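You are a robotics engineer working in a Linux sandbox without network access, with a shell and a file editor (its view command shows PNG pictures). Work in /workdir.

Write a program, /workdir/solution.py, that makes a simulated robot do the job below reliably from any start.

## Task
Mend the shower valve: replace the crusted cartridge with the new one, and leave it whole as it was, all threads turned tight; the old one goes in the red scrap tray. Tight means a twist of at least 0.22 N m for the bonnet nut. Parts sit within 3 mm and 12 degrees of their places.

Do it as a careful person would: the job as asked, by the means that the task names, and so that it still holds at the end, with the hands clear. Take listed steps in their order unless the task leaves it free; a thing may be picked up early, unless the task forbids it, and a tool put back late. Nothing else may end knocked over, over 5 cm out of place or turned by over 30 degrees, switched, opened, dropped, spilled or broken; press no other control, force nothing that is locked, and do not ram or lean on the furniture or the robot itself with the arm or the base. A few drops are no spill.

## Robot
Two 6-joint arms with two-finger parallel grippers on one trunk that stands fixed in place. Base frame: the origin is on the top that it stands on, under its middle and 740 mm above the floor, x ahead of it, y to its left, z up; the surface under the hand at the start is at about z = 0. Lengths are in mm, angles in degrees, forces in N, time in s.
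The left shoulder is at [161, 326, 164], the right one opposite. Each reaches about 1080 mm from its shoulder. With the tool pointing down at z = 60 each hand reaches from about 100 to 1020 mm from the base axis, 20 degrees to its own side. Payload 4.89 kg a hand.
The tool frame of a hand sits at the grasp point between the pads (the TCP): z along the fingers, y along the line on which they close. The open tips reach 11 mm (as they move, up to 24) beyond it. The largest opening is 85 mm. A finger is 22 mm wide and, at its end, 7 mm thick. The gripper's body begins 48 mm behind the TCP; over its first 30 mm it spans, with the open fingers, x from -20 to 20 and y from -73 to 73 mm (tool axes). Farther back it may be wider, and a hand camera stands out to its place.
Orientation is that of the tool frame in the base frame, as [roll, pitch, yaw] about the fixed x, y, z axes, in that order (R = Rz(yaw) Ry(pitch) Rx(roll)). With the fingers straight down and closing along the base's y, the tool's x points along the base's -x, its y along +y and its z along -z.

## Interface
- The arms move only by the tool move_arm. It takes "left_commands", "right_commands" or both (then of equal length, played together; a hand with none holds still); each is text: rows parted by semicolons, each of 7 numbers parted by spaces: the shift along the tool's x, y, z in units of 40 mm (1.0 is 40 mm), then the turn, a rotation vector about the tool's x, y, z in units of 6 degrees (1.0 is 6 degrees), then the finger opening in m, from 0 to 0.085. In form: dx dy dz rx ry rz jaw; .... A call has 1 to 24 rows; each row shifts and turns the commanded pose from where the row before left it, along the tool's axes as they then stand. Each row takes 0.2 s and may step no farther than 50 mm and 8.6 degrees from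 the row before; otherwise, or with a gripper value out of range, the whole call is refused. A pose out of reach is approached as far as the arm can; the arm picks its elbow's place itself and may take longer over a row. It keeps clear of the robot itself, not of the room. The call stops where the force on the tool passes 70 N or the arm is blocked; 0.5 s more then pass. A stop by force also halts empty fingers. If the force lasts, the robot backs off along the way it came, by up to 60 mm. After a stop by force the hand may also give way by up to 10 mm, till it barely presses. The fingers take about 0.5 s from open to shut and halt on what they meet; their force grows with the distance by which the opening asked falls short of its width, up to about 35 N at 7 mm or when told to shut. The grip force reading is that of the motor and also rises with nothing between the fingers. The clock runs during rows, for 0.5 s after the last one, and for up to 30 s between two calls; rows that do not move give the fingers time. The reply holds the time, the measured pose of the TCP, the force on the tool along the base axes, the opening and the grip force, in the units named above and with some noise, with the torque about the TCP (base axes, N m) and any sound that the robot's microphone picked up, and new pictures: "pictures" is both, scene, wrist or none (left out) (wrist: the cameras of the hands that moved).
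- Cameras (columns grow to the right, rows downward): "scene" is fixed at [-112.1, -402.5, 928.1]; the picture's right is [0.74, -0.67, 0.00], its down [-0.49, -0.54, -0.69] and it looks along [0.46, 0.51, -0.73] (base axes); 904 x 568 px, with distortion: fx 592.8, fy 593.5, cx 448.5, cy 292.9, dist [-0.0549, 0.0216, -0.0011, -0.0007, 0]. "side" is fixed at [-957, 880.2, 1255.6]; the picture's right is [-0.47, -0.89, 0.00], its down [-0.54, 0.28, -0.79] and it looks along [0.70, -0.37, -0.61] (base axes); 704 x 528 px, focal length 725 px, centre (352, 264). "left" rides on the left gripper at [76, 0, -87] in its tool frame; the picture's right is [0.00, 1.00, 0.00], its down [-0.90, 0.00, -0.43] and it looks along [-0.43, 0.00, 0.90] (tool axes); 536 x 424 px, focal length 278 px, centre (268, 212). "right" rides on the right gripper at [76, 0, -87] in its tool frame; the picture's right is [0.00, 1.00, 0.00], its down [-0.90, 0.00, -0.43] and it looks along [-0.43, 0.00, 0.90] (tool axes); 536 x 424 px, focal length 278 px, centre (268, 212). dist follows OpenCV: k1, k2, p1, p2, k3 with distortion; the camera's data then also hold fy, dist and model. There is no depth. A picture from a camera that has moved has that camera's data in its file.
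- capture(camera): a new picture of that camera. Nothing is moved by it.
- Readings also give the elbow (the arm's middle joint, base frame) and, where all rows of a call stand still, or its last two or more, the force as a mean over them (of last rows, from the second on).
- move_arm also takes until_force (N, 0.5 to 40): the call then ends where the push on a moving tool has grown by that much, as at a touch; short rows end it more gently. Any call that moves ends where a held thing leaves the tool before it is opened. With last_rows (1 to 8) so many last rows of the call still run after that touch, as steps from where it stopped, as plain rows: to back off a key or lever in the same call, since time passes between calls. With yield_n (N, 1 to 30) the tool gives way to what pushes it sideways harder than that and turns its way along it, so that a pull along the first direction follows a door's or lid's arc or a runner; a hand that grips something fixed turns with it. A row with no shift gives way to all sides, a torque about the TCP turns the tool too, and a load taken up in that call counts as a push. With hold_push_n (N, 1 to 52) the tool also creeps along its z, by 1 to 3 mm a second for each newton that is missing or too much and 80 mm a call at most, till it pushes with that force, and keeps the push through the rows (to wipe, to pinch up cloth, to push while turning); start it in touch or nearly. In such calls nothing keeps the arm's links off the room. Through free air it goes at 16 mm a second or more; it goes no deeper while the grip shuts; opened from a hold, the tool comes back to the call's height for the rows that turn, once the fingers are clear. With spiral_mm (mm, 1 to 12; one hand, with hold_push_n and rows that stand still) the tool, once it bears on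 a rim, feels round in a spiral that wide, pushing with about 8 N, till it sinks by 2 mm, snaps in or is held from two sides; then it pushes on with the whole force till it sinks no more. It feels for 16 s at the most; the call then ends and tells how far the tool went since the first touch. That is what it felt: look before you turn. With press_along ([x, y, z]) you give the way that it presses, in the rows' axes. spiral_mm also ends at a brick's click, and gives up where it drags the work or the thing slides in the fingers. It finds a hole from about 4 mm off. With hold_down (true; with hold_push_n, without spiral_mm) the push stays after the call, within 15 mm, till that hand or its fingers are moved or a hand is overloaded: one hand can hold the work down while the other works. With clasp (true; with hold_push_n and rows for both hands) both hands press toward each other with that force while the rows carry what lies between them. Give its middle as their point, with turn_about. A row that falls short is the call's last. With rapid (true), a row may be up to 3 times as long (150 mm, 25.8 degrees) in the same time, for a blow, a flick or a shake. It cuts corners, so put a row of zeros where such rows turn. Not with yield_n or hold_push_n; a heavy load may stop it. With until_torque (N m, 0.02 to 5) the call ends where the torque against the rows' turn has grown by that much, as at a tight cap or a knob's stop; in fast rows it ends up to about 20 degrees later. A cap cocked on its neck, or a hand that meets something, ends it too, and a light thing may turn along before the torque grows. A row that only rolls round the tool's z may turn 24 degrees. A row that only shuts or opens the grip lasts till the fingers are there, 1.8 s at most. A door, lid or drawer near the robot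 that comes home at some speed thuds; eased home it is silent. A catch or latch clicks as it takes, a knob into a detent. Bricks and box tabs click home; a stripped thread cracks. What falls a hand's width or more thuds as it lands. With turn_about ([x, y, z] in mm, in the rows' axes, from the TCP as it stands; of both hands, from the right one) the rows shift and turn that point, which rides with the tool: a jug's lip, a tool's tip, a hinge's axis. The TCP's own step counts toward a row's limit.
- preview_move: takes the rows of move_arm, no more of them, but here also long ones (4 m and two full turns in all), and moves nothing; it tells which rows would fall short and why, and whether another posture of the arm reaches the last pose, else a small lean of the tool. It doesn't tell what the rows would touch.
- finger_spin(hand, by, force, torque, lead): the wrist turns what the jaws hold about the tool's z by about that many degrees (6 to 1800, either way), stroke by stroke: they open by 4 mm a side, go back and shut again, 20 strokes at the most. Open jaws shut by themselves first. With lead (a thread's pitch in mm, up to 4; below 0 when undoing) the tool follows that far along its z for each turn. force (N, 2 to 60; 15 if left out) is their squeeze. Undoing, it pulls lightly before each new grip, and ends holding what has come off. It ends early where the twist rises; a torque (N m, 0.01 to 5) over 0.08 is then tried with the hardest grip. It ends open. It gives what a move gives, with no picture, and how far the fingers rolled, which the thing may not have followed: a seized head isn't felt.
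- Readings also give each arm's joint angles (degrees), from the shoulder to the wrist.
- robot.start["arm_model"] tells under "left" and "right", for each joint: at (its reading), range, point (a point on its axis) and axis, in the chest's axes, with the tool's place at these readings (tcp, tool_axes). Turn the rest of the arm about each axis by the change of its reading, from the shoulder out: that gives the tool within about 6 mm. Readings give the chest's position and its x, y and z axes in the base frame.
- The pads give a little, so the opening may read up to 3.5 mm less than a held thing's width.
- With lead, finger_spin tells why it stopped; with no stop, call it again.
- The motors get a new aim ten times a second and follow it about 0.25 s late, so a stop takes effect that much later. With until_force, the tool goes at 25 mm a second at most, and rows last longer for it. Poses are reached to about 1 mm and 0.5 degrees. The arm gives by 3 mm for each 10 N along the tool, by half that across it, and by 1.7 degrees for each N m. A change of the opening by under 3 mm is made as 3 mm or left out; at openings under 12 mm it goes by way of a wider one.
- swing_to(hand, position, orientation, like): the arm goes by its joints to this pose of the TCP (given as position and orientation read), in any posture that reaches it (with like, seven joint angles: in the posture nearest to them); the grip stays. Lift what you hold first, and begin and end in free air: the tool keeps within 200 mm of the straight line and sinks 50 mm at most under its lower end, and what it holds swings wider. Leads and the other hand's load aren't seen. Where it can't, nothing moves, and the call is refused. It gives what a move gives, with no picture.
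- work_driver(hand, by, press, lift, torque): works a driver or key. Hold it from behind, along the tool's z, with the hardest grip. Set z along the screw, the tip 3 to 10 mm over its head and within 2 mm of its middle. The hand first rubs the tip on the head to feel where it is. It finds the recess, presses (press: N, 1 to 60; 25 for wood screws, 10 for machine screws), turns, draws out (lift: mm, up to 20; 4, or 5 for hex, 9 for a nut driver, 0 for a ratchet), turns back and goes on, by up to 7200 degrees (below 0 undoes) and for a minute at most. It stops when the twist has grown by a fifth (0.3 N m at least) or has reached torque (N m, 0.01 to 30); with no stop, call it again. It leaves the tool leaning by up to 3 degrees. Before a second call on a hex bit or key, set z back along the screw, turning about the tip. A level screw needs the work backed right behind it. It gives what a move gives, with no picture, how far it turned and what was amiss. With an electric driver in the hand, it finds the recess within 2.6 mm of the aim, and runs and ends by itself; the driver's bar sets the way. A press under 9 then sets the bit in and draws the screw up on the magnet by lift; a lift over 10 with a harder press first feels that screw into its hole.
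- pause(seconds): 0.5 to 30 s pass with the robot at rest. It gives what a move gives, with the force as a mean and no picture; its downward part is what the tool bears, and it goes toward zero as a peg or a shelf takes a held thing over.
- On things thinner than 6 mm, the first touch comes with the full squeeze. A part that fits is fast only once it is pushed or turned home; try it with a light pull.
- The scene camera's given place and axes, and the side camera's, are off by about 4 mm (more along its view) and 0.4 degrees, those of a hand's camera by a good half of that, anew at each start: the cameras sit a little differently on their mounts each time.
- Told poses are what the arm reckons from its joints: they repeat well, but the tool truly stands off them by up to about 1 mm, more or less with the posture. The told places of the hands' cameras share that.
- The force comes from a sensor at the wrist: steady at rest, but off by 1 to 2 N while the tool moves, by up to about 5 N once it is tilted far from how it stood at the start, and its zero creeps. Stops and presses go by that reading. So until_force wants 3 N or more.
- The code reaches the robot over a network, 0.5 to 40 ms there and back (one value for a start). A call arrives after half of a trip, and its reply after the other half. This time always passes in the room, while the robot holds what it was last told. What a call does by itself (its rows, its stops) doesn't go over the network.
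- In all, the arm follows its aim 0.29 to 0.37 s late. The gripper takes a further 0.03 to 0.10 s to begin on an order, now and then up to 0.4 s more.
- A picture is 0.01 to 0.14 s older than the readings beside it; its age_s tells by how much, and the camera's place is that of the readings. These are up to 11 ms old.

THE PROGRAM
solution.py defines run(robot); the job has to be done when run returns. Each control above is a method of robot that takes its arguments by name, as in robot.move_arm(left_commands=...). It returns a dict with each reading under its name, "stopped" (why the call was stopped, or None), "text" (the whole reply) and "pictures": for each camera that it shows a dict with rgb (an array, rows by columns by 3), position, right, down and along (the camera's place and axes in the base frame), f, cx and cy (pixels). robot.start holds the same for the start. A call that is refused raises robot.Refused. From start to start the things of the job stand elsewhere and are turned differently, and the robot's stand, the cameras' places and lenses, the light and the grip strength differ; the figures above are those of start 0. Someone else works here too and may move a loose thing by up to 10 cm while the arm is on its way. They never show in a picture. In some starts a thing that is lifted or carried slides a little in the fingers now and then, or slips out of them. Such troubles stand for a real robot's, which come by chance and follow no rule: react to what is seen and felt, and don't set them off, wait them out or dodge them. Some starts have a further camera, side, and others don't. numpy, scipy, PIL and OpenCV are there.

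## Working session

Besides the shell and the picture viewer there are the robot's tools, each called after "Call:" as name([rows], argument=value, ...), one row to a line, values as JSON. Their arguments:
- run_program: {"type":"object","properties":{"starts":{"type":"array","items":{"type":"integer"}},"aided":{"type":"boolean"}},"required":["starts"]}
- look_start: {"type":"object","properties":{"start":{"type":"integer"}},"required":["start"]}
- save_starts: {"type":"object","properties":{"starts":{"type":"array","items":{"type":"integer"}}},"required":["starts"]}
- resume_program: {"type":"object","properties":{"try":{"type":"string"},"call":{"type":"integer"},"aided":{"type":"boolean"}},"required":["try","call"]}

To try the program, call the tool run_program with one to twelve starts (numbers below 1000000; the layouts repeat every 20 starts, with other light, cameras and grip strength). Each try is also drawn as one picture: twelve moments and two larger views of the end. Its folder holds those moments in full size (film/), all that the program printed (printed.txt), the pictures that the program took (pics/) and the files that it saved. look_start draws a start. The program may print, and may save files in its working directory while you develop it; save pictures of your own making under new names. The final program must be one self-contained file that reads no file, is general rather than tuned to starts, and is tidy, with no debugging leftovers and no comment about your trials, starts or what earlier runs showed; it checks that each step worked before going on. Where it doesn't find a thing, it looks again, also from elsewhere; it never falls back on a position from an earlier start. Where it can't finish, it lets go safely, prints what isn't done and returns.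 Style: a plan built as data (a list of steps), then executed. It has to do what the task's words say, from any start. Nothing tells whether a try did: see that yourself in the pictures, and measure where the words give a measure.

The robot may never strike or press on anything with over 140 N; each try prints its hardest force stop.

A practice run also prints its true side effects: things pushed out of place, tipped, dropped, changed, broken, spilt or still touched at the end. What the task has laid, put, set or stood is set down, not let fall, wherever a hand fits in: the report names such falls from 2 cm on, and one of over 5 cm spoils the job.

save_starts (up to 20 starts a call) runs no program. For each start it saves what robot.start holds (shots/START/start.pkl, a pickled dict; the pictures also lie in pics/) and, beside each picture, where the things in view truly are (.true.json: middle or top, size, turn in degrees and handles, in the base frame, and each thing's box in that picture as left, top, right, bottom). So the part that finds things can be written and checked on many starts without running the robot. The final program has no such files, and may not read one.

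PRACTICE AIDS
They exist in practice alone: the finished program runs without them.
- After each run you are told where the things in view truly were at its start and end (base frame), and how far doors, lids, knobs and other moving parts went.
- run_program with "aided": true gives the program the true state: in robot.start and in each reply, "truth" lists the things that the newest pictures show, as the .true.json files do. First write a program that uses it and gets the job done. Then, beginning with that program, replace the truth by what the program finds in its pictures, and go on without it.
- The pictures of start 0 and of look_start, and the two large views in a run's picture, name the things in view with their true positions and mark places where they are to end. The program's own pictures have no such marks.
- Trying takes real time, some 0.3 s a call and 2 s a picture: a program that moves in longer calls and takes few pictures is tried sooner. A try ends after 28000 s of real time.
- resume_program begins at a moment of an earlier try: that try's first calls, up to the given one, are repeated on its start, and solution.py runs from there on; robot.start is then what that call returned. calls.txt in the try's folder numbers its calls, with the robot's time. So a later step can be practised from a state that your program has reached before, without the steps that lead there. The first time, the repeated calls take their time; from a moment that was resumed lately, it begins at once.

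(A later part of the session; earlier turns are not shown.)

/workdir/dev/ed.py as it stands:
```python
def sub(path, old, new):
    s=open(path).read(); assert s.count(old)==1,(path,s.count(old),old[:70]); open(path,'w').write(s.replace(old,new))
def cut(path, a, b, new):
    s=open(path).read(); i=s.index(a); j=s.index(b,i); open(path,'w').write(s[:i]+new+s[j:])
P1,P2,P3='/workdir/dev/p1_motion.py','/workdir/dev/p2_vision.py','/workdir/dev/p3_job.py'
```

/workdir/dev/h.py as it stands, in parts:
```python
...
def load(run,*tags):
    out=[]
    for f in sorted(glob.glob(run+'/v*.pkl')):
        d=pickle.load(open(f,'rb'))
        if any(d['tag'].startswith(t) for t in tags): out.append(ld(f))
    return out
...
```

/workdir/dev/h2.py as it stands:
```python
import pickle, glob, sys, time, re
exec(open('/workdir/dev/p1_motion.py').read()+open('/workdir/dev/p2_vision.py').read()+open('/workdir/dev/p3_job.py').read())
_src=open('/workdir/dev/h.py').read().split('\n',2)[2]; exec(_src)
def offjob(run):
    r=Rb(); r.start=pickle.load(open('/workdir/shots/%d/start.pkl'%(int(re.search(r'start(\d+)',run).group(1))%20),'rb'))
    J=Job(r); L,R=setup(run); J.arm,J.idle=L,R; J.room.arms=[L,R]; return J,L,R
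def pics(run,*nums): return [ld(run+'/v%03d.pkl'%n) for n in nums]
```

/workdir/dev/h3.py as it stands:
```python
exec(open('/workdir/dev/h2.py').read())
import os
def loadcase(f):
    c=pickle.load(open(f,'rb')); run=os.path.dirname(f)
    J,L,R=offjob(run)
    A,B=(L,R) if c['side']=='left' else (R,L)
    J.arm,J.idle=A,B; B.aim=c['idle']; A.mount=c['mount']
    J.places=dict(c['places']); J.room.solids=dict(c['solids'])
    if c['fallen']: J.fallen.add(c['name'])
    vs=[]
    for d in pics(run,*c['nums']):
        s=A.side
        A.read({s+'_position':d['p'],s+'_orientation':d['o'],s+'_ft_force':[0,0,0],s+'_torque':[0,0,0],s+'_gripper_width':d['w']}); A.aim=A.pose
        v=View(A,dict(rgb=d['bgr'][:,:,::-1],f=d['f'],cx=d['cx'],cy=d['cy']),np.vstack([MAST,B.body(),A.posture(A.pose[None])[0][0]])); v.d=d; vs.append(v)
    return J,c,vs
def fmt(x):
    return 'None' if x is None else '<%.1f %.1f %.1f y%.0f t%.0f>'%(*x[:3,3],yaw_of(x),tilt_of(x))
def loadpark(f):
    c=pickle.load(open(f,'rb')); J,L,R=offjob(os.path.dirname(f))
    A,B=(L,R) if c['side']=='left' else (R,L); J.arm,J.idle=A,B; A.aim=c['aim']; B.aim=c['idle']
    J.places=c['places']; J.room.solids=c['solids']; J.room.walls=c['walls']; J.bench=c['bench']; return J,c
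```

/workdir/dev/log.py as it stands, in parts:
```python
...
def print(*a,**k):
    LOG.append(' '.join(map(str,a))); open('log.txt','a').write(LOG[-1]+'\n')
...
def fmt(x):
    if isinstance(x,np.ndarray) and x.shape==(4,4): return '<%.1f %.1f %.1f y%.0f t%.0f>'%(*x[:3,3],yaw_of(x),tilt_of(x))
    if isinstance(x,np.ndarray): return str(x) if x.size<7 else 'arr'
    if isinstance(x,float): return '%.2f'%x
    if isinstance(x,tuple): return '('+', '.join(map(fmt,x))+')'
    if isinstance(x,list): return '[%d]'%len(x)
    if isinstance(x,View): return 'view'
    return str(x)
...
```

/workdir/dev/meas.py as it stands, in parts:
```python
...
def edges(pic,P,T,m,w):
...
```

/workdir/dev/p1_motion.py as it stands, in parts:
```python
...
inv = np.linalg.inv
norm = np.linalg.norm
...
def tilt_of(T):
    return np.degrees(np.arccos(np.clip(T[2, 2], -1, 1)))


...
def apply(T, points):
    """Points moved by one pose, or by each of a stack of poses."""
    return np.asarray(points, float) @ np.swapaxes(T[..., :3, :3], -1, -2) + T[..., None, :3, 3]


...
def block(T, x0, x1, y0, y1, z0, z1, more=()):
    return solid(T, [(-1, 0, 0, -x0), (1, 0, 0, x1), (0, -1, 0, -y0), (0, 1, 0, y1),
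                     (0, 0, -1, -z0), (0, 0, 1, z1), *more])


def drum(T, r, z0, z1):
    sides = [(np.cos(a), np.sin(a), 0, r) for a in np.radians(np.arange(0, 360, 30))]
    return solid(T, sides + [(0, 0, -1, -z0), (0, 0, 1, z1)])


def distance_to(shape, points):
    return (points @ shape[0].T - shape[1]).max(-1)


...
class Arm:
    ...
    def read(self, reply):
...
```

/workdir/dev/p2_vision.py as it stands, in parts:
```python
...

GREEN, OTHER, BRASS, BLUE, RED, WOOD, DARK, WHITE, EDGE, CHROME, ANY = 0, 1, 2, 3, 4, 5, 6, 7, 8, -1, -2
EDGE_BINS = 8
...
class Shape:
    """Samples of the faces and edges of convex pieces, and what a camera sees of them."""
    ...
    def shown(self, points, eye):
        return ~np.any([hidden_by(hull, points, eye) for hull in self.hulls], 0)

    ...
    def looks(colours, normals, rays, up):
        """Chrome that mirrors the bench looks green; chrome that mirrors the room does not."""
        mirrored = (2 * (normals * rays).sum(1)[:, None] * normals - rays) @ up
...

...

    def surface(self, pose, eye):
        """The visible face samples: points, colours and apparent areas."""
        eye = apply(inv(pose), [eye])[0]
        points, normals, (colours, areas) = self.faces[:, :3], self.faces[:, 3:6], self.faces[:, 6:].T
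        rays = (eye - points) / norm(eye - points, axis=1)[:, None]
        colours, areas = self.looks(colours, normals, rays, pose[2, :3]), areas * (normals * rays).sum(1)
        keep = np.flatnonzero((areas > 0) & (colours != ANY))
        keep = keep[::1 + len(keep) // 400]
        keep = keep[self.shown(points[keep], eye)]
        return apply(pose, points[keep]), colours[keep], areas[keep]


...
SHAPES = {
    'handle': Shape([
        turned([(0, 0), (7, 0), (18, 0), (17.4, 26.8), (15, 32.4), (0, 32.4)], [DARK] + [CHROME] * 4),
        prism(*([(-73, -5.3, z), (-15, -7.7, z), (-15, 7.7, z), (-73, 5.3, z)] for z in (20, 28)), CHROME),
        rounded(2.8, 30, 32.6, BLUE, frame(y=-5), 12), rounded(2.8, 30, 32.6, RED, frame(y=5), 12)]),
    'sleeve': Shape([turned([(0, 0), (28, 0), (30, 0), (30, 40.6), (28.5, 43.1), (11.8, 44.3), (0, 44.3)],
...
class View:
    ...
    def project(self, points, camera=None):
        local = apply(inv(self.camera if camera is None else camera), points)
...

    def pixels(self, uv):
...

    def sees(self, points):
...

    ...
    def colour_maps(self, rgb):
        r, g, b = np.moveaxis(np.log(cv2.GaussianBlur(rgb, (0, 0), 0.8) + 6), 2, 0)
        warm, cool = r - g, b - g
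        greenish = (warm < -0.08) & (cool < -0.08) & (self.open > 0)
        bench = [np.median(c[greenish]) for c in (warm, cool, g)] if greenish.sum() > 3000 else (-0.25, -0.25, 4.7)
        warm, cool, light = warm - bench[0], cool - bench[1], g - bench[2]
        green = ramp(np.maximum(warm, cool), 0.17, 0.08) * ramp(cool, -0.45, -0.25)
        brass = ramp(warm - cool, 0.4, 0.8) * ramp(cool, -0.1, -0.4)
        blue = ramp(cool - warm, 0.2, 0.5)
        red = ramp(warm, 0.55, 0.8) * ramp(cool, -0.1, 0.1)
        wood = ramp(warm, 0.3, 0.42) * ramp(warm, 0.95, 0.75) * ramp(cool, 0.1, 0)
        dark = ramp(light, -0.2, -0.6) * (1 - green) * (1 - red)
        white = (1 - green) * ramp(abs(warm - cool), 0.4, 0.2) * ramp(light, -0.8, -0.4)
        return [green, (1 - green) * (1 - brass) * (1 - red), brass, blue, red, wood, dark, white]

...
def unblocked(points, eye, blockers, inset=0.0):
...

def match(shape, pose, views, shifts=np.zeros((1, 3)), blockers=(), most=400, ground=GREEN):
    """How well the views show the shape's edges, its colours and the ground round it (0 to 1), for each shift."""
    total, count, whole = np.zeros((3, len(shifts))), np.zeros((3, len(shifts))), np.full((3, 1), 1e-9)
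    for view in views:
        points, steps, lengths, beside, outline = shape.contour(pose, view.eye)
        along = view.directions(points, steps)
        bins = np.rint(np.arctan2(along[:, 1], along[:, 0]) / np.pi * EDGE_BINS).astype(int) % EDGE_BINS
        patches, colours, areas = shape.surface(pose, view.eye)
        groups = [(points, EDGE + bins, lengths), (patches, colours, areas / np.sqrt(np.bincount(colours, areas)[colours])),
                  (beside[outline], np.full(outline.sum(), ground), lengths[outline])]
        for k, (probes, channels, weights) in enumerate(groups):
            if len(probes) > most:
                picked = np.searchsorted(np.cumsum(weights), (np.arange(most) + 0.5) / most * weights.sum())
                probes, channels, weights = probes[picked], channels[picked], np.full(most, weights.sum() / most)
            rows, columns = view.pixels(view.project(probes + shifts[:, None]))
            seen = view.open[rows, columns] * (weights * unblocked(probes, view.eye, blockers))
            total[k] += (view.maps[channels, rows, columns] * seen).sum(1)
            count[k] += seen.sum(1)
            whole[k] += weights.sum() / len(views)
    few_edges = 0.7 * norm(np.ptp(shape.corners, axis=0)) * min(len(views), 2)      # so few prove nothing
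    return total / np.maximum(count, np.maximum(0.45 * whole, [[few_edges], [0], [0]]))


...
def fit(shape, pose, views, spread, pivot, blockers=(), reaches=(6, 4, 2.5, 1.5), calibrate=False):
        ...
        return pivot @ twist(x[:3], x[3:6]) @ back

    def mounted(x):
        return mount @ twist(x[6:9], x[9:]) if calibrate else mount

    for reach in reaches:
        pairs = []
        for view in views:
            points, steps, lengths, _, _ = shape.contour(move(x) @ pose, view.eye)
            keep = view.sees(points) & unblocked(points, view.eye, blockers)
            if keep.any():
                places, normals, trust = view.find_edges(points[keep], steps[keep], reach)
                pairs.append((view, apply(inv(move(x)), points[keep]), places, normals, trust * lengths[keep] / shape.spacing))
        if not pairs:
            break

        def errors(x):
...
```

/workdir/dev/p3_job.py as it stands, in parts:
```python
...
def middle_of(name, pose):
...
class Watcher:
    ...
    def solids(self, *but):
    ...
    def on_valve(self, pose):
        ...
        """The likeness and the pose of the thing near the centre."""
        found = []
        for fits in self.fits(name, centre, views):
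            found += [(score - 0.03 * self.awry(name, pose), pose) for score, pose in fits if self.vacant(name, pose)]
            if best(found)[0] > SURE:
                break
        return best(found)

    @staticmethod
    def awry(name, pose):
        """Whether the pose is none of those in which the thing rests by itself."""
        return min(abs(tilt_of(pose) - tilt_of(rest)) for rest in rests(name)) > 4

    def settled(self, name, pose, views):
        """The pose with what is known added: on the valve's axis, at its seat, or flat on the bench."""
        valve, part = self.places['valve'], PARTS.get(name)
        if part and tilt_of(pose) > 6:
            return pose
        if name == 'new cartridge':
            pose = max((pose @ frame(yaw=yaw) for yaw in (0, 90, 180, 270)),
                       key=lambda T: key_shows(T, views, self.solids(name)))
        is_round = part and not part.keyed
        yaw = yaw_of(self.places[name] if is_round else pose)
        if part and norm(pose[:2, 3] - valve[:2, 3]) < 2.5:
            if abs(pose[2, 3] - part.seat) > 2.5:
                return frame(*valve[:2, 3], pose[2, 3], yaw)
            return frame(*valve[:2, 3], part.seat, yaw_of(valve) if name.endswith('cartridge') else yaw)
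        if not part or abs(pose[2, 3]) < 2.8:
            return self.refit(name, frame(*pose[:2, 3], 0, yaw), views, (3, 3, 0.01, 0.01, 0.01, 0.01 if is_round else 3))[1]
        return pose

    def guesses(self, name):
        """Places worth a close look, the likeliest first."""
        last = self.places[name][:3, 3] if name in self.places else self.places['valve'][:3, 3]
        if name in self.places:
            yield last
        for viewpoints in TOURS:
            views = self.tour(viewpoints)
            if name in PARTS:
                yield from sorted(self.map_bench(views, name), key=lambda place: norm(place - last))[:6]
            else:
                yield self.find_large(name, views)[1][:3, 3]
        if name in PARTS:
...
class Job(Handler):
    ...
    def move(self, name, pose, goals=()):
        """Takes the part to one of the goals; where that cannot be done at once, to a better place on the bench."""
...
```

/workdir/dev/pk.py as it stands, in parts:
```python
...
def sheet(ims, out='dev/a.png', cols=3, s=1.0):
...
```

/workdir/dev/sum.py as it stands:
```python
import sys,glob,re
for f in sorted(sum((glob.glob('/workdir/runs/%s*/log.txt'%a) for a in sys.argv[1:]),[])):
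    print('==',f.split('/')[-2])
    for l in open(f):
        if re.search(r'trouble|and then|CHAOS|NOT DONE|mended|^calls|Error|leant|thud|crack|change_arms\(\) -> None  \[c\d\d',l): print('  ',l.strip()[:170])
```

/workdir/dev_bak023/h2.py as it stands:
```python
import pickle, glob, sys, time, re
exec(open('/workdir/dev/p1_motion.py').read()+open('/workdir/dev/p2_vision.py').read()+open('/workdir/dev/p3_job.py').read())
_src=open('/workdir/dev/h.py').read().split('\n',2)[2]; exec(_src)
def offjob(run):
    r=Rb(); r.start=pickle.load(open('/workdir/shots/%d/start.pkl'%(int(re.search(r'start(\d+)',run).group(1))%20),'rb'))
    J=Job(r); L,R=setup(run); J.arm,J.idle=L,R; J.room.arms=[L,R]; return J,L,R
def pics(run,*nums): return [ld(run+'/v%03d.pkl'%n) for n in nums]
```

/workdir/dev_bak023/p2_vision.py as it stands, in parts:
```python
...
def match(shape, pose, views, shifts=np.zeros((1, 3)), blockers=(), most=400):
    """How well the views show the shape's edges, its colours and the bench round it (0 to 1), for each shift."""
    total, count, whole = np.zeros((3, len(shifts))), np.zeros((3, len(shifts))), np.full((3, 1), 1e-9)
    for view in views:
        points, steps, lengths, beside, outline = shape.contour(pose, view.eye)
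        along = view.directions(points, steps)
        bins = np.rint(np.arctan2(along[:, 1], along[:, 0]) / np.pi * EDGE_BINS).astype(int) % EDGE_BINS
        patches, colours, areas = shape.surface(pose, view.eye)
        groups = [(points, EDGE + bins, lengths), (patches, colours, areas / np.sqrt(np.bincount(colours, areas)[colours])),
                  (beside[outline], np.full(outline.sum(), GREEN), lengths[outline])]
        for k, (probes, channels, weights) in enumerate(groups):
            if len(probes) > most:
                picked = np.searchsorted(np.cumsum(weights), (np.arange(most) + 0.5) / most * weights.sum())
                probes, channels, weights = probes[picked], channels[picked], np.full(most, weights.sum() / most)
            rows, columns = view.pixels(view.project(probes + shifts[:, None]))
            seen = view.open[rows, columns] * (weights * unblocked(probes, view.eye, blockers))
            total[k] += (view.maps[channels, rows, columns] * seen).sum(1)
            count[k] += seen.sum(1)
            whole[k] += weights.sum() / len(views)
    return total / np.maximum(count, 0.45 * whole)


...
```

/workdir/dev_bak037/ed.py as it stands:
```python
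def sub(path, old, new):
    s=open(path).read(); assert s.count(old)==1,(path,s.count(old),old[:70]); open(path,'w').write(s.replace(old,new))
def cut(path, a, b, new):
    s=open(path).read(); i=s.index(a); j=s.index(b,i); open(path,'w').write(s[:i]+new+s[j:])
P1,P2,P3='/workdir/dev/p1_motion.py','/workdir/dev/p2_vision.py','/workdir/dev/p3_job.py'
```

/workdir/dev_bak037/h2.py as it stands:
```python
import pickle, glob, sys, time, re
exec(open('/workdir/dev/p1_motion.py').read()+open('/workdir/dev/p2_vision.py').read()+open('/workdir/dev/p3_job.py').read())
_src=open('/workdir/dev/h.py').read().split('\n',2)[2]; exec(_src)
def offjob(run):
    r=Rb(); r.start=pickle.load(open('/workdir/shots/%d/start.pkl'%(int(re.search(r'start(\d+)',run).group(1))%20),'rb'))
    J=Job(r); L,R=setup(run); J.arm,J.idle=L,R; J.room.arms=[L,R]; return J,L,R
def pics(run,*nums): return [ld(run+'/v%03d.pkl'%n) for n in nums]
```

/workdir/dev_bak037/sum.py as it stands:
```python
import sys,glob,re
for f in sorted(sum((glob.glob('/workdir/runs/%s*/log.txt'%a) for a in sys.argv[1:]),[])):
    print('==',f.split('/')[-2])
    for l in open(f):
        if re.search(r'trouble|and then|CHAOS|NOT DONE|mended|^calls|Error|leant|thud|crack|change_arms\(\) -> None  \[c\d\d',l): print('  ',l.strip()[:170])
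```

Call:
run_program(starts=[12,13,14,15,16,17], aided=true)

```text
start 12: the program ran to its end; ended at 3455 s after 1513 calls; force stops 0; side effects: shower sleeve on the floor; picture: runs/038_start12/film.png
truly, at the start (base frame, mm): new cartridge middle [201.0, -65.0, 41.0], turned 122.0 degrees; lever handle middle [282.0, -110.0, 113.0], turned -90.0 degrees; trim sleeve middle [310.0, -110.0, 72.0], turned -90.0 degrees; red scrap tray top [172.0, 117.0, 4.0], turned -74.0 degrees; leaflet middle [645.0, -122.0, 133.0], turned -93.0 degrees
truly, at the end (base frame, mm): new cartridge middle [201.0, -65.0, 41.0], turned 122.0 degrees; lever handle middle [327.0, -328.0, 16.0], turned -91.0 degrees; bonnet nut middle [310.0, -110.0, 71.0], turned -90.0 degrees; trim sleeve middle [752.0, 1076.0, -718.0], turned -71.0 degrees; crusted cartridge middle [308.0, -110.0, 77.0], turned -90.0 degrees; red scrap tray top [172.0, 117.0, 4.0], turned -74.0 degrees; scrap tray middle [172.0, 117.0, 15.0], turned -74.0 degrees; leaflet middle [645.0, -122.0, 133.0], turned -93.0 degrees
NOT DONE: take the sleeve off; unscrew the bonnet nut; put the crusted cartridge | calls 1513 time 3454.6 cpu 1278 | troubles 16

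start 13: the program ran to its end; ended at 1273 s after 705 calls; force stops 0; side effects: none; picture: runs/038_start13/film.png
truly, at the start (base frame, mm): new cartridge middle [123.0, 131.0, 41.0], turned 43.0 degrees; lever handle middle [281.0, 190.0, 113.0], turned -90.0 degrees; trim sleeve middle [310.0, 190.0, 72.0], turned -90.0 degrees; red scrap tray top [430.0, 485.0, 4.0], turned -78.0 degrees; leaflet middle [580.0, 142.0, 133.0], turned -70.0 degrees; scrap tray middle [430.0, 485.0, 15.0], turned -78.0 degrees; green coil middle [510.0, 731.0, 14.0], turned -173.0 degrees
truly, at the end (base frame, mm): new cartridge middle [308.0, 191.0, 77.0], turned -90.0 degrees; lever handle middle [282.0, 191.0, 114.0], turned -91.0 degrees; bonnet nut middle [310.0, 190.0, 71.0], turned -68.0 degrees; trim sleeve middle [310.0, 190.0, 72.0], turned -103.0 degrees; crusted cartridge middle [435.0, 484.0, 45.0], turned 51.0 degrees; red scrap tray top [437.0, 488.0, 4.0], turned -76.0 degrees; leaflet middle [580.0, 142.0, 133.0], turned -70.0 degrees
the valve is mended | calls 705 time 1273.1 cpu 184 | troubles 7

start 14: the program ran to its end; ended at 3781 s after 1884 calls; force stops 0; side effects: none; picture: runs/038_start14/film.png
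truly, at the start (base frame, mm): new cartridge middle [242.0, -241.0, 41.0], turned -26.0 degrees; lever handle middle [232.0, -60.0, 113.0], turned -90.0 degrees; trim sleeve middle [260.0, -60.0, 72.0], turned -90.0 degrees; red scrap tray top [218.0, 235.0, 4.0], turned -118.0 degrees; leaflet middle [541.0, -41.0, 133.0], turned -86.0 degrees
truly, at the end (base frame, mm): new cartridge middle [258.0, -60.0, 77.0], turned -89.0 degrees; lever handle middle [359.0, -279.0, 16.0], turned -90.0 degrees; bonnet nut middle [260.0, -60.0, 71.0], turned -140.0 degrees; trim sleeve middle [715.0, 365.0, 29.0], turned -176.0 degrees; crusted cartridge middle [220.0, 234.0, 45.0], turned 32.0 degrees; red scrap tray top [217.0, 236.0, 4.0], turned -118.0 degrees; leaflet middle [541.0, -42.0, 133.0], turned -86.0 degrees; scrap tray middle [217.0, 236.0, 15.0], turned -118.0 degrees
NOT DONE: put the sleeve back; put the handle back | calls 1884 time 3780.6 cpu 1065 | troubles 18

start 15: the program ran to its end; ended at 1781 s after 835 calls; force stops 1, the hardest at 70 N; side effects: none; picture: runs/038_start15/film.png
truly, at the start (base frame, mm): new cartridge middle [331.0, -184.0, 41.0], turned 99.0 degrees; lever handle middle [282.0, -10.0, 113.0], turned -90.0 degrees; trim sleeve middle [310.0, -10.0, 72.0], turned -90.0 degrees; red scrap tray top [254.0, 232.0, 4.0], turned -64.0 degrees; leaflet middle [593.0, -112.0, 133.0], turned -80.0 degrees
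truly, at the end (base frame, mm): new cartridge middle [309.0, -10.0, 77.0], turned -91.0 degrees; lever handle middle [282.0, -10.0, 114.0], turned -90.0 degrees; bonnet nut middle [310.0, -10.0, 71.0], turned -91.0 degrees; trim sleeve middle [310.0, -10.0, 72.0], turned -85.0 degrees; crusted cartridge middle [255.0, 230.0, 45.0], turned 26.0 degrees; red scrap tray top [254.0, 232.0, 4.0], turned -64.0 degrees; leaflet middle [593.0, -112.0, 133.0], turned -80.0 degrees; scrap tray middle [254.0, 232.0, 15.0], turned -64.0 degrees
the valve is mended | calls 835 time 1780.8 cpu 731 | troubles 7

start 16: the program ran to its end; ended at 3262 s after 1193 calls; force stops 0; side effects: none; picture: runs/038_start16/film.png
truly, at the start (base frame, mm): new cartridge middle [86.0, 145.0, 41.0], turned -129.0 degrees; lever handle middle [182.0, 140.0, 113.0], turned -90.0 degrees; trim sleeve middle [210.0, 140.0, 72.0], turned -90.0 degrees; red scrap tray top [286.0, 374.0, 4.0], turned -103.0 degrees; leaflet middle [527.0, 120.0, 133.0], turned -83.0 degrees; green coil middle [410.0, 680.0, 14.0], turned -173.0 degrees; scrap tray middle [286.0, 374.0, 15.0], turned -103.0 degrees
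truly, at the end (base frame, mm): new cartridge middle [208.0, 140.0, 77.0], turned -90.0 degrees; lever handle middle [182.0, 140.0, 114.0], turned -90.0 degrees; trim sleeve middle [210.0, 140.0, 72.0], turned 43.0 degrees; crusted cartridge middle [286.0, 383.0, 45.0], turned -134.0 degrees; red scrap tray top [287.0, 383.0, 4.0], turned -103.0 degrees; leaflet middle [527.0, 120.0, 133.0], turned -83.0 degrees
the valve is mended | calls 1193 time 3261.6 cpu 2143 | troubles 8

start 17: the program ran to its end; ended at 829 s after 486 calls; force stops 0; side effects: none; picture: runs/038_start17/film.png
truly, at the start (base frame, mm): new cartridge middle [370.0, -222.0, 41.0], turned 111.0 degrees; lever handle middle [282.0, -10.0, 113.0], turned -90.0 degrees; trim sleeve middle [310.0, -10.0, 72.0], turned -90.0 degrees; red scrap tray top [259.0, 274.0, 4.0], turned -88.0 degrees; leaflet middle [592.0, -124.0, 133.0], turned -110.0 degrees; green coil middle [510.0, 530.0, 14.0], turned -173.0 degrees
truly, at the end (base frame, mm): new cartridge middle [309.0, -10.0, 77.0], turned -89.0 degrees; lever handle middle [282.0, -10.0, 114.0], turned -90.0 degrees; trim sleeve middle [310.0, -10.0, 72.0], turned -80.0 degrees; crusted cartridge middle [259.0, 272.0, 45.0], turned 2.0 degrees; red scrap tray top [259.0, 274.0, 4.0], turned -88.0 degrees; leaflet middle [592.0, -124.0, 133.0], turned -110.0 degrees
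the valve is mended | calls 486 time 828.9 cpu 73 | troubles 3
```

```bash
cd /workdir && python3 dev/sum.py 038 | cut -c1-130 | grep -v "CHAOS plan\|trouble: the held thing left\|thud"
```

```text
== 038_start12
   CHAOS drop sleeve off <345.7 19.6 100.4 y-1 t40>
   trouble: the sleeve is not to be seen
   change_arms() -> None  [c194 v54 0.0s]
   trouble: no way to the sleeve
   change_arms() -> None  [c219 v61 0.0s]
   trouble: the sleeve is no longer where it was
   trouble: the sleeve is no longer where it was
   trouble: the sleeve is no longer where it was
   trouble: the sleeve is no longer where it was
   trouble: the sleeve is no longer where it was
   trouble: the sleeve is no longer where it was
   trouble: the sleeve is not to be seen
   change_arms() -> None  [c791 v232 0.0s]
   trouble: the sleeve is not to be seen
   change_arms() -> None  [c969 v284 0.0s]
   trouble: no way to the sleeve
   change_arms() -> None  [c1064 v314 0.0s]
   trouble: the sleeve is not to be seen
   change_arms() -> None  [c1158 v342 0.0s]
   trouble: the sleeve is not to be seen
   change_arms() -> None  [c1256 v371 0.0s]
   trouble: the sleeve is no longer where it was
   trouble: no way to the sleeve
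   change_arms() -> None  [c1504 v444 0.0s]
   NOT DONE: take the sleeve off; unscrew the bonnet nut; put the crusted cartridge in the scrap tray; put the new cartridge in; s
   calls 1513 time 3454.6 cpu 1278
== 038_start13
   CHAOS drop sleeve off <433.6 -39.0 55.7 y-2 t22>
   trouble: no way to the sleeve
   change_arms() -> None  [c143 v39 0.0s]
   trouble: the place for the old cartridge is out of reach
   change_arms() -> None  [c310 v70 0.0s]
   CHAOS drop nut on <238.4 306.6 151.9 y144 t16>
   trouble: no way to the nut
   change_arms() -> None  [c456 v106 0.0s]
   trouble: stopped in row 8 (right hand): the held thing left the tool; the commanded pose is now the measured one
   trouble: stopped in row 5 (right hand): the held thing left the tool; the commanded pose is now the measured one
   the valve is mended
   calls 705 time 1273.1 cpu 184
== 038_start14
   CHAOS drop sleeve off <302.5 34.6 89.5 y0 t0>
   trouble: no way to the sleeve
   change_arms() -> None  [c140 v39 0.0s]
   trouble: no way to the sleeve
   change_arms() -> None  [c177 v47 0.0s]
   trouble: the sleeve is no longer where it was
   CHAOS drop old cartridge off <249.3 17.2 73.8 y-46 t0>
   CHAOS drop sleeve on <443.6 273.7 76.4 y-63 t29>
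   trouble: no way to the sleeve
   change_arms() -> None  [c675 v162 0.0s]
   trouble: the sleeve is not to be seen
   change_arms() -> None  [c785 v195 0.0s]
   trouble: stopped in row 3 (left hand): the held thing left the tool; the commanded pose is now the measured one
   trouble: no way to the sleeve
   change_arms() -> None  [c1003 v258 0.0s]
   trouble: stopped in row 2 (right hand): the held thing left the tool; the commanded pose is now the measured one
   trouble: the sleeve is not to be seen
   change_arms() -> None  [c1201 v317 0.0s]
   trouble: the sleeve is no longer where it was
   trouble: the sleeve is not to be seen
   change_arms() -> None  [c1435 v374 0.0s]
   trouble: no way to the sleeve
   change_arms() -> None  [c1550 v408 0.0s]
   trouble: stopped in row 1 (left hand): the held thing left the tool; the commanded pose is now the measured one
   trouble: the sleeve is not to be seen
   change_arms() -> None  [c1763 v471 0.0s]
   trouble: no way to the sleeve
   change_arms() -> None  [c1875 v504 0.0s]
   NOT DONE: put the sleeve back; put the handle back
   calls 1884 time 3780.6 cpu 1065
== 038_start15
   trouble: stopped in row 18 (left hand): the force on the tool passed its limit at 70 N (the readings are from after the stop); 
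   CHAOS drop new cartridge on <310.6 -17.9 81.9 y-8 t0>
   trouble: no way to the new cartridge
   change_arms() -> None  [c376 v76 0.0s]
   CHAOS drop nut on <413.1 -177.8 39.5 y0 t0>
   trouble: the nut has slid in the fingers
   trouble: stopped in row 8 (right hand): the held thing left the tool; the commanded pose is now the measured one
   CHAOS drop handle on <373.8 67.0 96.9 y3 t0>
   the valve is mended
   calls 835 time 1780.8 cpu 731
== 038_start16
   CHAOS drop handle off <293.5 -63.8 23.5 y-0 t0>
   CHAOS drop sleeve on <223.3 131.3 134.3 y0 t0>
   CHAOS drop handle on <223.9 108.1 134.9 y-1 t0>
   trouble: the handle is not to be seen
   change_arms() -> None  [c651 v157 0.0s]
   trouble: stopped in row 7 (right hand): the held thing left the tool; the commanded pose is now the measured one
   trouble: no way to the handle
   change_arms() -> None  [c797 v201 0.0s]
   trouble: the arm fell short
   trouble: no way to the handle
   change_arms() -> None  [c999 v260 0.0s]
   the valve is mended
   calls 1193 time 3261.6 cpu 2143
== 038_start17
   CHAOS drop sleeve off <480.3 96.1 24.0 y-0 t0>
   CHAOS drop nut off <430.7 194.1 25.3 y5 t0>
   CHAOS drop sleeve on <309.9 -9.7 135.3 y-0 t0>
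   the valve is mended
   calls 486 time 828.9 cpu 73
```

```bash
cd /workdir && f() { cut -c1-175 runs/$1/log.txt | grep -v "calibrate\|let_go\|map_bench\|change_arms" | sed -n "/$2/,+$3p"; }; f 038_start12 "CHAOS drop" 16; echo; f 038_start14 "CHAOS drop sleeve on" 40 | grep -v "recognise(sleeve.*(0\.[0-4]"
```

```text
  CHAOS drop sleeve off <345.7 19.6 100.4 y-1 t40>
   [104 177s move_arm] heard: thud, thud
  trouble: the held thing left the tool
    recognise(sleeve, [345.71  19.62   0.  ], [2]) -> (0.66, <280.0 -34.9 56.4 y-155 t116>)  [c114 v31 11.3s] v31
    recognise(sleeve, [280.   -34.87  56.45], [2]) -> (0.64, <275.5 -71.6 31.6 y-35 t102>)  [c121 v33 12.9s] v33
      travel True <-93.6 343.0 179.9 y60 t0> -> <-94.0 343.1 180.0 y60 t0> 1.9s
    recognise(sleeve, [-94.02 343.09   0.  ], [2]) -> (0.37, <-92.2 457.0 30.0 y-173 t90>)  [c164 v46 3.1s] v46
    recognise(sleeve, [ 310.01 -109.86    0.  ], [2]) -> (0.67, <356.9 -34.8 61.3 y24 t115>)  [c172 v48 12.5s] v48
    recognise(sleeve, [356.87 -34.77  61.34], [2]) -> (0.77, <272.9 -22.0 62.0 y-150 t124>)  [c178 v50 12.2s] v50
    recognise(sleeve, [166.31 117.58   0.  ], [2]) -> (0.66, <252.1 30.3 31.7 y51 t50>)  [c184 v52 9.2s] v52
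    recognise(sleeve, [252.11  30.25  31.69], [2]) -> (0.62, <321.5 -14.6 58.2 y101 t108>)  [c190 v54 11.7s] v54
    locate(sleeve) raised, calls 107-190 TRUE [752.0, 1076.0, -718.0] y19.0 t180
  trouble: the sleeve is not to be seen
    recognise(sleeve, [345.71  19.62   0.  ], [2]) -> (0.66, <288.4 -20.1 40.8 y-13 t74>)  [c209 v59 9.7s] v59
    recognise(sleeve, [288.44 -20.11  40.82], [2]) -> (0.77, <313.3 -50.7 79.9 y176 t90>)  [c215 v61 13.1s] v61
    locate(sleeve) -> <313.3 -50.7 79.9 y176 t90>  [c215 v61 23.2s] mid [291.16 -49.27  79.92] TRUE [752.0, 1076.0, -718.0] y19.0 t180
    choose_grasps(sleeve, <313.3 -50.7 79.9 y176 t90>, [216], False) -> [0]  [c215 v61 0.2s] []

  CHAOS drop sleeve on <443.6 273.7 76.4 y-63 t29>
  trouble: the held thing left the tool
    recognise(sleeve, [ 51.2 -11.2   0. ], [2]) -> (0.75, <164.5 10.3 31.7 y150 t54>)  [c623 v148 5.3s] v148
    recognise(sleeve, [164.48  10.29  31.66], [2]) -> (0.63, <201.9 -5.4 79.5 y-0 t90>)  [c630 v150 10.2s] v150
    recognise(sleeve, [260.09 -60.02   0.  ], [2]) -> (0.58, <219.8 -14.9 80.1 y12 t90>)  [c659 v158 12.1s] v158
    recognise(sleeve, [219.8  -14.87  80.15], [2]) -> (0.73, <248.3 -53.7 92.9 y153 t135>)  [c665 v160 12.3s] v160
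    locate(sleeve) -> <248.3 -53.7 92.9 y153 t135>  [c671 v162 66.4s] mid [253.86 -68.35  77.23] TRUE [715.0, 365.0, 29.0] y-86.0 t90
    choose_grasps(sleeve, <248.3 -53.7 92.9 y153 t135>, [216], False) -> [0]  [c671 v162 0.2s] []
  trouble: no way to the sleeve
    recognise(sleeve, [248.31 -53.75  92.93], [2]) -> (0.71, <203.0 -143.4 30.0 y56 t93>)  [c695 v168 11.9s] v168
    recognise(sleeve, [ 202.98 -143.38   29.99], [2]) -> (0.58, <196.6 -137.9 41.9 y49 t90>)  [c702 v170 10.8s] v170
      travel True <-137.5 -79.3 107.6 y0 t0> -> <-138.5 -77.5 110.0 y-0 t0> 5.9s
    recognise(sleeve, [259.86 -59.95   0.  ], [2]) -> (0.65, <276.8 17.1 32.9 y145 t44>)  [c769 v191 11.5s] v191
    recognise(sleeve, [276.78  17.1   32.86], [2]) -> (0.61, <303.8 16.8 56.5 y22 t115>)  [c775 v193 12.0s] v193
    locate(sleeve) raised, calls 688-781 TRUE [715.0, 365.0, 29.0] y-86.0 t90
  trouble: the sleeve is not to be seen
    recognise(sleeve, [248.31 -53.75  92.93], [2]) -> (0.76, <231.4 -110.4 28.1 y-119 t85>)  [c800 v200 12.0s] v200
    recognise(sleeve, [ 231.4  -110.39   28.15], [2]) -> (0.50, <201.4 -93.4 75.9 y0 t90>)  [c806 v202 11.6s] v202
    recognise(sleeve, [ 46.86 -18.29   0.  ], [2]) -> (0.82, <156.2 -99.0 38.9 y156 t64>)  [c846 v215 5.6s] v215
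    recognise(sleeve, [156.23 -99.    38.88], [2]) -> (0.70, <157.2 -19.9 39.0 y-5 t93>)  [c852 v217 9.9s] v217
      travel True <-138.2 76.8 109.9 y-60 t0> -> <-138.4 76.7 110.0 y-60 t0> 5.0s
    recognise(sleeve, [-138.39   76.69    0.  ], [2]) -> (0.54, <-185.8 -39.0 29.4 y-5 t89>)  [c859 v219 1.9s] v219
    recognise(sleeve, [260.3  -59.91   0.  ], [2]) -> (0.70, <215.5 24.7 32.3 y-65 t90>)  [c880 v225 11.4s] v225
    recognise(sleeve, [215.45  24.72  32.33], [2]) -> (0.71, <264.3 23.1 30.4 y147 t49>)  [c886 v227 11.7s] v227
    locate(sleeve) -> <264.3 23.1 30.4 y147 t49>  [c892 v229 87.8s] mid [281.04  23.12  44.91] TRUE [715.0, 365.0, 29.0] y-86.0 t90
    choose_grasps(sleeve, <264.3 23.1 30.4 y147 t49>, [108], False) -> [0]  [c892 v229 0.2s] []
    drag(sleeve, <264.3 23.1 30.4 y147 t49>) raised, calls 892-896 <264.3 23.1 30.4 y147 t49> F [ 0.3  0.  -1.4]
  trouble: stopped in row 3 (left hand): the held thing left the tool; the commanded pose is now the measured one
```

```bash
cd /workdir && cat > dev/ds.py <<'EOF'
exec(open('/workdir/dev/h3.py').read())
def truth_of(c,vs):
    return c['truth']
def dataset(pats,names=('sleeve','handle'),lo=.55):
    for f in sorted(sum((glob.glob('/workdir/runs/%s/case*.pkl'%p) for p in pats),[])):
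        c=pickle.load(open(f,'rb')); s,p=c['result']
        if c['name'] not in names or s<lo or c['truth'] is None: continue
        ok=norm(middle_of(c['name'],p)-c['truth']['centre'])<8
        if ok and tilt_of(p)<4 and (abs(p[2,3])<3 or norm(p[:2,3]-c['places']['valve'][:2,3])<3): continue
        yield f,ok
EOF
cat > /tmp/t.py <<'EOF'
exec(open('/workdir/dev/ds.py').read())
import copy
rows=[]
L=list(dataset(['030*','031*','034*','038*']))
print(len(L),sum(o for _,o in L))
for f,ok in L:
    J,c,vs=loadcase(f); n=c['name']; s,p=c['result']; sh=SHAPES[n]; B=J.solids(n)
    e,col,_=match(sh,p,vs,blockers=B)[:,0]
    old=Shape.looks; Shape.looks=staticmethod(lambda c,nn,r,u: np.where(c==CHROME,OTHER,c).astype(int))
    e2,col2,_=match(sh,p,vs,blockers=B)[:,0]
    W=[];D=[];G=[]
    for v in vs:
        P,cc,a=sh.surface(p,v.eye); k=v.sees(P)&unblocked(P,v.eye,B); px=v.pixels(v.project(P[k]))
        W+=list(v.maps[WOOD][px]); D+=list(v.maps[DARK][px]); G+=list(np.hypot(*[cv2.Sobel(v.tones[...,1],cv2.CV_32F,*o,scale=1/8)[px] for o in ((1,0),(0,1))]))
    Shape.looks=staticmethod(old)
    P=apply(p,sh.corners); V=J.places['valve']
    hard=[block(V,-85,85,-120,120,0,12),block(V,0,85,-9,9,0,36),block(V,-9,9,-115,115,0,36),drum(V,60,46,50),drum(V,22,0,66)]
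    pen=min(P[:,2].min(),min(distance_to(h,P).min() for h in hard))
    rows.append((f,ok,n,e**.6*col**.4,e,col,e2,np.mean(W),np.mean(D),np.median(G),pen,tilt_of(p),p[2,3]))
pickle.dump(rows,open('/tmp/rows.pkl','wb'))
for n in ('sleeve','handle'):
  for ok in (True,False):
    R=np.array([r[3:] for r in rows if r[2]==n and r[1]==ok and r[3]>.6]); print(n,ok,len(R),'  [score e col e_full wood dark grad pen tilt z]')
    if len(R):
        for q in (0,10,50,90,100): print('   ',q,np.percentile(R,q,axis=0))
EOF
time python3 /tmp/t.py 2>&1 | grep -v Warn
```

```text
278 70
sleeve True 12   [score e col e_full wood dark grad pen tilt z]
    0 [ 0.83  0.74  0.82  0.71  0.    0.    0.06 -1.   88.05 29.09]
    10 [ 0.84  0.74  0.96  0.72  0.    0.01  0.13 -0.93 88.26 29.16]
    50 [ 0.87  0.8   0.99  0.79  0.01  0.05  0.19 -0.29 89.69 29.71]
    90 [  0.91   0.95   1.     0.92   0.02   0.1    0.28   0.2  170.63  43.14]
    100 [  0.97   0.97   1.     0.94   0.05   0.16   0.31   0.23 179.75  44.58]
sleeve False 131   [score e col e_full wood dark grad pen tilt z]
    0 [  0.6    0.46   0.59   0.13   0.     0.03   0.04 -20.16  24.37  18.22]
    10 [ 0.64  0.51  0.77  0.2   0.07  0.1   0.05 -8.68 51.29 28.4 ]
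    50 [ 0.69  0.59  0.91  0.34  0.18  0.24  0.07 -3.17 91.32 56.5 ]
    90 [  0.77   0.72   0.97   0.52   0.38   0.58   0.12   1.93 135.75  93.12]
    100 [  0.88   0.82   1.     0.69   0.56   0.95   0.18   4.33 162.95 106.62]
handle True 58   [score e col e_full wood dark grad pen tilt z]
    0 [ 0.72  0.67  0.8   0.6   0.    0.    0.12 -3.39  0.16  9.32]
    10 [ 0.85  0.81  0.87  0.73  0.    0.    0.15 -1.7   2.65 12.91]
    50 [ 0.87  0.86  0.89  0.77  0.    0.05  0.36 -0.59 88.39 17.28]
    90 [ 0.9   0.9   0.92  0.83  0.1   0.25  0.53  0.07 90.02 18.01]
    100 [  0.94   0.92   0.97   0.89   0.14   0.49   0.62   6.5  179.4   31.62]
handle False 56   [score e col e_full wood dark grad pen tilt z]
    0 [  0.6    0.46   0.6    0.26   0.     0.     0.05 -19.33   0.45  -2.4 ]
    10 [ 0.64  0.53  0.73  0.36  0.    0.03  0.07 -8.82 47.2  13.71]
    50 [ 0.73  0.66  0.92  0.49  0.14  0.32  0.14 -2.58 89.99 30.93]
    90 [  0.83   0.79   0.99   0.66   0.44   0.8    0.53   4.01 137.75  67.97]
    100 [  0.91   0.85   1.     0.81   0.67   0.98   1.34  10.38 179.95 107.16]
real	0m34.858s
user	0m33.965s
sys	0m0.659s
```

```bash
cd /workdir && cat > /tmp/e.py <<'EOF'
exec(open('/workdir/dev/ed.py').read())
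sub(P2,"GREEN, OTHER, BRASS, BLUE, RED, WOOD, DARK, WHITE, EDGE, CHROME, ANY = 0, 1, 2, 3, 4, 5, 6, 7, 8, -1, -2",
       "ANY, GREEN, OTHER, BRASS, BLUE, RED, WOOD, DARK, WHITE, CHROME, EDGE = range(-1, 10)")
cut(P2,"    @staticmethod\n    def looks(","    def surface(",'''    @staticmethod
    def telling(colours, normals, rays, up):
        """Which faces stand out: chrome that mirrors the bench looks like the bench."""
        mirrored = (2 * (normals * rays).sum(1)[:, None] * normals - rays) @ up
        return (colours != ANY) & ((colours != CHROME) | (mirrored > 0.05))

    def contour(self, pose, eye, faint=True):
        """The visible edges: points, steps along them, weights, points beside them, and which are outline."""
        eye, up = apply(inv(pose), [eye])[0], pose[2, :3]
        points, steps, n1, n2, (c1, c2) = *np.split(self.edges[:, :12], 4, 1), self.edges[:, 12:].T
        rays = (eye - points) / norm(eye - points, axis=1)[:, None]
        front1, front2 = (n1 * rays).sum(1) > 0, (n2 * rays).sum(1) > 0
        tells1, tells2 = (front & self.telling(c, n, rays, up) for front, c, n in ((front1, c1, n1), (front2, c2, n2)))
        crease = front1 & front2 & (((n1 * n2).sum(1) < 0.87) | (c1 != c2))
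        shiny = faint & (front1 & (c1 == CHROME) | front2 & (c2 == CHROME))
        keep = np.flatnonzero(((front1 != front2) | crease) & (tells1 | tells2 | shiny))
        keep = keep[self.shown(points[keep], eye)]
        points, steps, rays = points[keep], steps[keep], rays[keep]
        outward = np.cross(steps, rays)
        lengths = norm(outward, axis=1)
        outward *= (np.sign((outward * (n1 + n2)[keep]).sum(1)) / np.maximum(lengths, 1e-6))[:, None]
        beside = points + self.spacing * outward
        outline = ~crease[keep] & self.shown(beside + 2 * (points - eye), eye)
        weights = lengths * np.where((crease & (c1 == c2) & (tells1 == tells2))[keep], 0.35, 1)
        return apply(pose, points), steps @ pose[:3, :3].T, weights, apply(pose, beside), outline

''')
sub(P2,'''        colours, areas = self.looks(colours, normals, rays, pose[2, :3]), areas * (normals * rays).sum(1)
        keep = np.flatnonzero((areas > 0) & (colours != ANY))
''','''        colours, areas = colours.astype(int), areas * (normals * rays).sum(1)
        keep = np.flatnonzero((areas > 0) & self.telling(colours, normals, rays, pose[2, :3]))
''')
sub(P2,'''        return [green, (1 - green) * (1 - brass) * (1 - red), brass, blue, red, wood, dark, white]''',
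'''        other = (1 - green) * (1 - brass) * (1 - red)
        return [green, other, brass, blue, red, wood, dark, white, other * (1 - wood) * (1 - 0.4 * dark)]''')
sub(P2,"shape.contour(move(x) @ pose, view.eye)","shape.contour(move(x) @ pose, view.eye, faint=False)")
sub(P2,'''    few_edges = 0.7 * norm(np.ptp(shape.corners, axis=0)) * min(len(views), 2)      # so few prove nothing
    return total / np.maximum(count, np.maximum(0.45 * whole, [[few_edges], [0], [0]]))
''','''    return total / np.maximum(count, 0.45 * whole)
''')
EOF
python3 /tmp/e.py; cat > /tmp/t.py <<'EOF'
exec(open('/workdir/dev/ds.py').read())
rows=[]
for f in sorted(sum((glob.glob('/workdir/runs/%s/case*.pkl'%p) for p in ['030*','031*','034*','038*']),[])):
    c=pickle.load(open(f,'rb')); s,p=c['result']
    if c['name'] not in ('sleeve','handle') or s<.6 or c['truth'] is None: continue
    J,c,vs=loadcase(f); n=c['name']; sh=SHAPES[n]; B=J.solids(n)
    err=norm(middle_of(n,p)-c['truth']['centre'])
    kind='false' if err>25 else 'near' if err>8 else 'valve' if J.on_valve(p) else 'up' if tilt_of(p)<5 else 'tipped'
    e,col,_=match(sh,p,vs,blockers=B)[:,0]; P=apply(p,sh.corners); V=J.places['valve']
    hard=[block(V,-85,85,-120,120,0,12),block(V,0,85,-9,9,0,36),block(V,-9,9,-115,115,0,36),drum(V,60,46,50),drum(V,22,0,66)]
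    pen=min(P[:,2].min(),min(distance_to(h,P).min() for h in hard))
    rows.append((f,kind,n,e**.6*col**.4,s,e,col,pen,fmt(p)))
for n in ('sleeve','handle'):
  for k in ('valve','up','tipped','near','false'):
    R=np.array([r[3:7] for r in rows if r[2]==n and r[1]==k])
    if len(R): print(n,k,len(R),'new',np.percentile(R[:,0],(0,10,50,90,100)),'old',np.percentile(R[:,1],(0,10,50,90,100)))
for r in rows:
    if (r[1] in('false','near') and r[3]>.66) or (r[1] not in ('false','near') and r[3]<.76): print(r[0][14:],r[1],r[2],np.array(r[3:8]),r[8])
EOF
time python3 /tmp/t.py 2>&1 | grep -v Warn
```

```text
sleeve valve 32 new [0.82 0.88 0.9  0.91 0.93] old [0.92 0.93 0.95 0.96 0.97]
sleeve up 43 new [0.76 0.82 0.85 0.88 0.9 ] old [0.86 0.94 0.96 0.97 0.98]
sleeve tipped 12 new [0.8  0.81 0.85 0.89 0.95] old [0.83 0.84 0.87 0.91 0.97]
sleeve false 127 new [0.28 0.35 0.48 0.59 0.71] old [0.61 0.62 0.67 0.75 0.85]
handle valve 31 new [0.81 0.84 0.87 0.89 0.91] old [0.9  0.91 0.93 0.94 0.94]
handle up 45 new [0.78 0.82 0.84 0.87 0.88] old [0.87 0.88 0.92 0.94 0.94]
handle tipped 50 new [0.64 0.79 0.82 0.85 0.9 ] old [0.69 0.85 0.87 0.9  0.94]
handle near 5 new [0.42 0.51 0.65 0.76 0.76] old [0.71 0.74 0.8  0.85 0.86]
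handle false 58 new [0.34 0.43 0.57 0.69 0.85] old [0.6  0.63 0.73 0.87 0.97]
031_start11/case022.pkl false handle [0.67 0.87 0.53 0.93 1.27] <471.3 3.2 12.6 y-39 t39>
031_start8/case030.pkl false handle [0.83 0.84 0.74 0.99 6.54] <456.2 212.7 16.7 y73 t35>
031_start8/case050.pkl false handle [ 0.68  0.88  0.54  0.97 -0.88] <461.7 205.8 31.4 y-96 t130>
031_start8/case069.pkl false handle [ 0.85  0.86  0.76  1.   -9.18] <471.0 211.2 24.2 y-103 t134>
034_start9/case022.pkl tipped handle [0.74 0.79 0.77 0.7  0.06] <372.0 -286.2 18.1 y-159 t90>
038_start12/case052.pkl false sleeve [0.67 0.66 0.61 0.79 0.82] <252.1 30.3 31.7 y51 t50>
038_start12/case206.pkl false sleeve [0.71 0.65 0.66 0.78 3.88] <257.3 32.3 32.1 y64 t52>
038_start12/case230.pkl false sleeve [0.66 0.66 0.58 0.81 1.73] <249.4 31.0 32.3 y63 t50>
038_start15/case147.pkl false handle [ 0.79  0.75  0.83  0.72 -9.79] <461.3 -68.2 4.7 y-102 t54>
038_start15/case155.pkl tipped handle [0.64 0.69 0.59 0.72 6.5 ] <423.9 106.0 9.3 y-3 t9>
038_start15/case172.pkl near handle [ 0.76  0.82  0.67  0.93 10.38] <423.7 99.8 11.5 y-3 t4>
038_start16/case180.pkl false handle [ 0.73  0.85  0.66  0.84 -2.2 ] <227.5 95.9 45.9 y-18 t87>
038_start16/case195.pkl near handle [ 0.75  0.86  0.68  0.86 -2.43] <227.8 93.3 43.2 y-25 t87>
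038_start16/case199.pkl false handle [ 0.66  0.72  0.53  0.91 -5.1 ] <429.3 248.1 29.4 y113 t140>
038_start16/case229.pkl false handle [ 0.82  0.78  0.73  0.98 -3.16] <430.9 222.3 30.5 y100 t135>
038_start16/case233.pkl false handle [ 0.85  0.88  0.77  0.98 -2.63] <384.1 159.6 14.0 y-133 t67>
real	0m43.776s
user	0m42.843s
sys	0m0.822s
```

```bash
cd /workdir && cat > /tmp/t.py <<'EOF'
exec(open('/workdir/dev/ds.py').read())
ims=[]
for f in ['038_start16/case233','038_start16/case229','038_start16/case180','038_start15/case155']:
    J,c,vs=loadcase('/workdir/runs/%s.pkl'%f); s,p=c['result']; print(f,c['truth'],fmt(p))
    for v in vs:
        im=v.d['bgr'].copy()
        P=SHAPES['handle'].contour(p,v.eye)[0]; ok=unblocked(P,v.eye,J.solids('handle'))&v.sees(P)
        for u,o in zip(v.project(P),ok): cv2.circle(im,tuple(int(x) for x in u),1,(255,0,255) if o else (0,255,255),-1)
        ims.append(im)
sheet(ims,cols=4,s=.75)
EOF
python3 /tmp/t.py
```

```text
038_start16/case233 {'name': 'lever handle', 'centre': [219.0, 44.0, 38.0], 'size': [36.0, 92.0, 32.0], 'yaw': 17.0, 'tilt': 90, 'foot_top_z': [7.0, 70.0]} <384.1 159.6 14.0 y-133 t67>
038_start16/case229 {'name': 'lever handle', 'centre': [219.0, 44.0, 38.0], 'size': [36.0, 92.0, 32.0], 'yaw': 17.0, 'tilt': 90, 'foot_top_z': [7.0, 70.0]} <430.9 222.3 30.5 y100 t135>
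038_start16/case180 {'name': 'lever handle', 'centre': [219.0, 44.0, 38.0], 'size': [36.0, 92.0, 32.0], 'yaw': 17.0, 'tilt': 90, 'foot_top_z': [7.0, 70.0]} <227.5 95.9 45.9 y-18 t87>
038_start15/case155 {'name': 'lever handle', 'centre': [393.0, 113.0, 16.0], 'size': [36.0, 92.0, 32.0], 'yaw': -89.0, 'tilt': 0, 'foot_top_z': [0.0, 32.0]} <423.9 106.0 9.3 y-3 t9>
```

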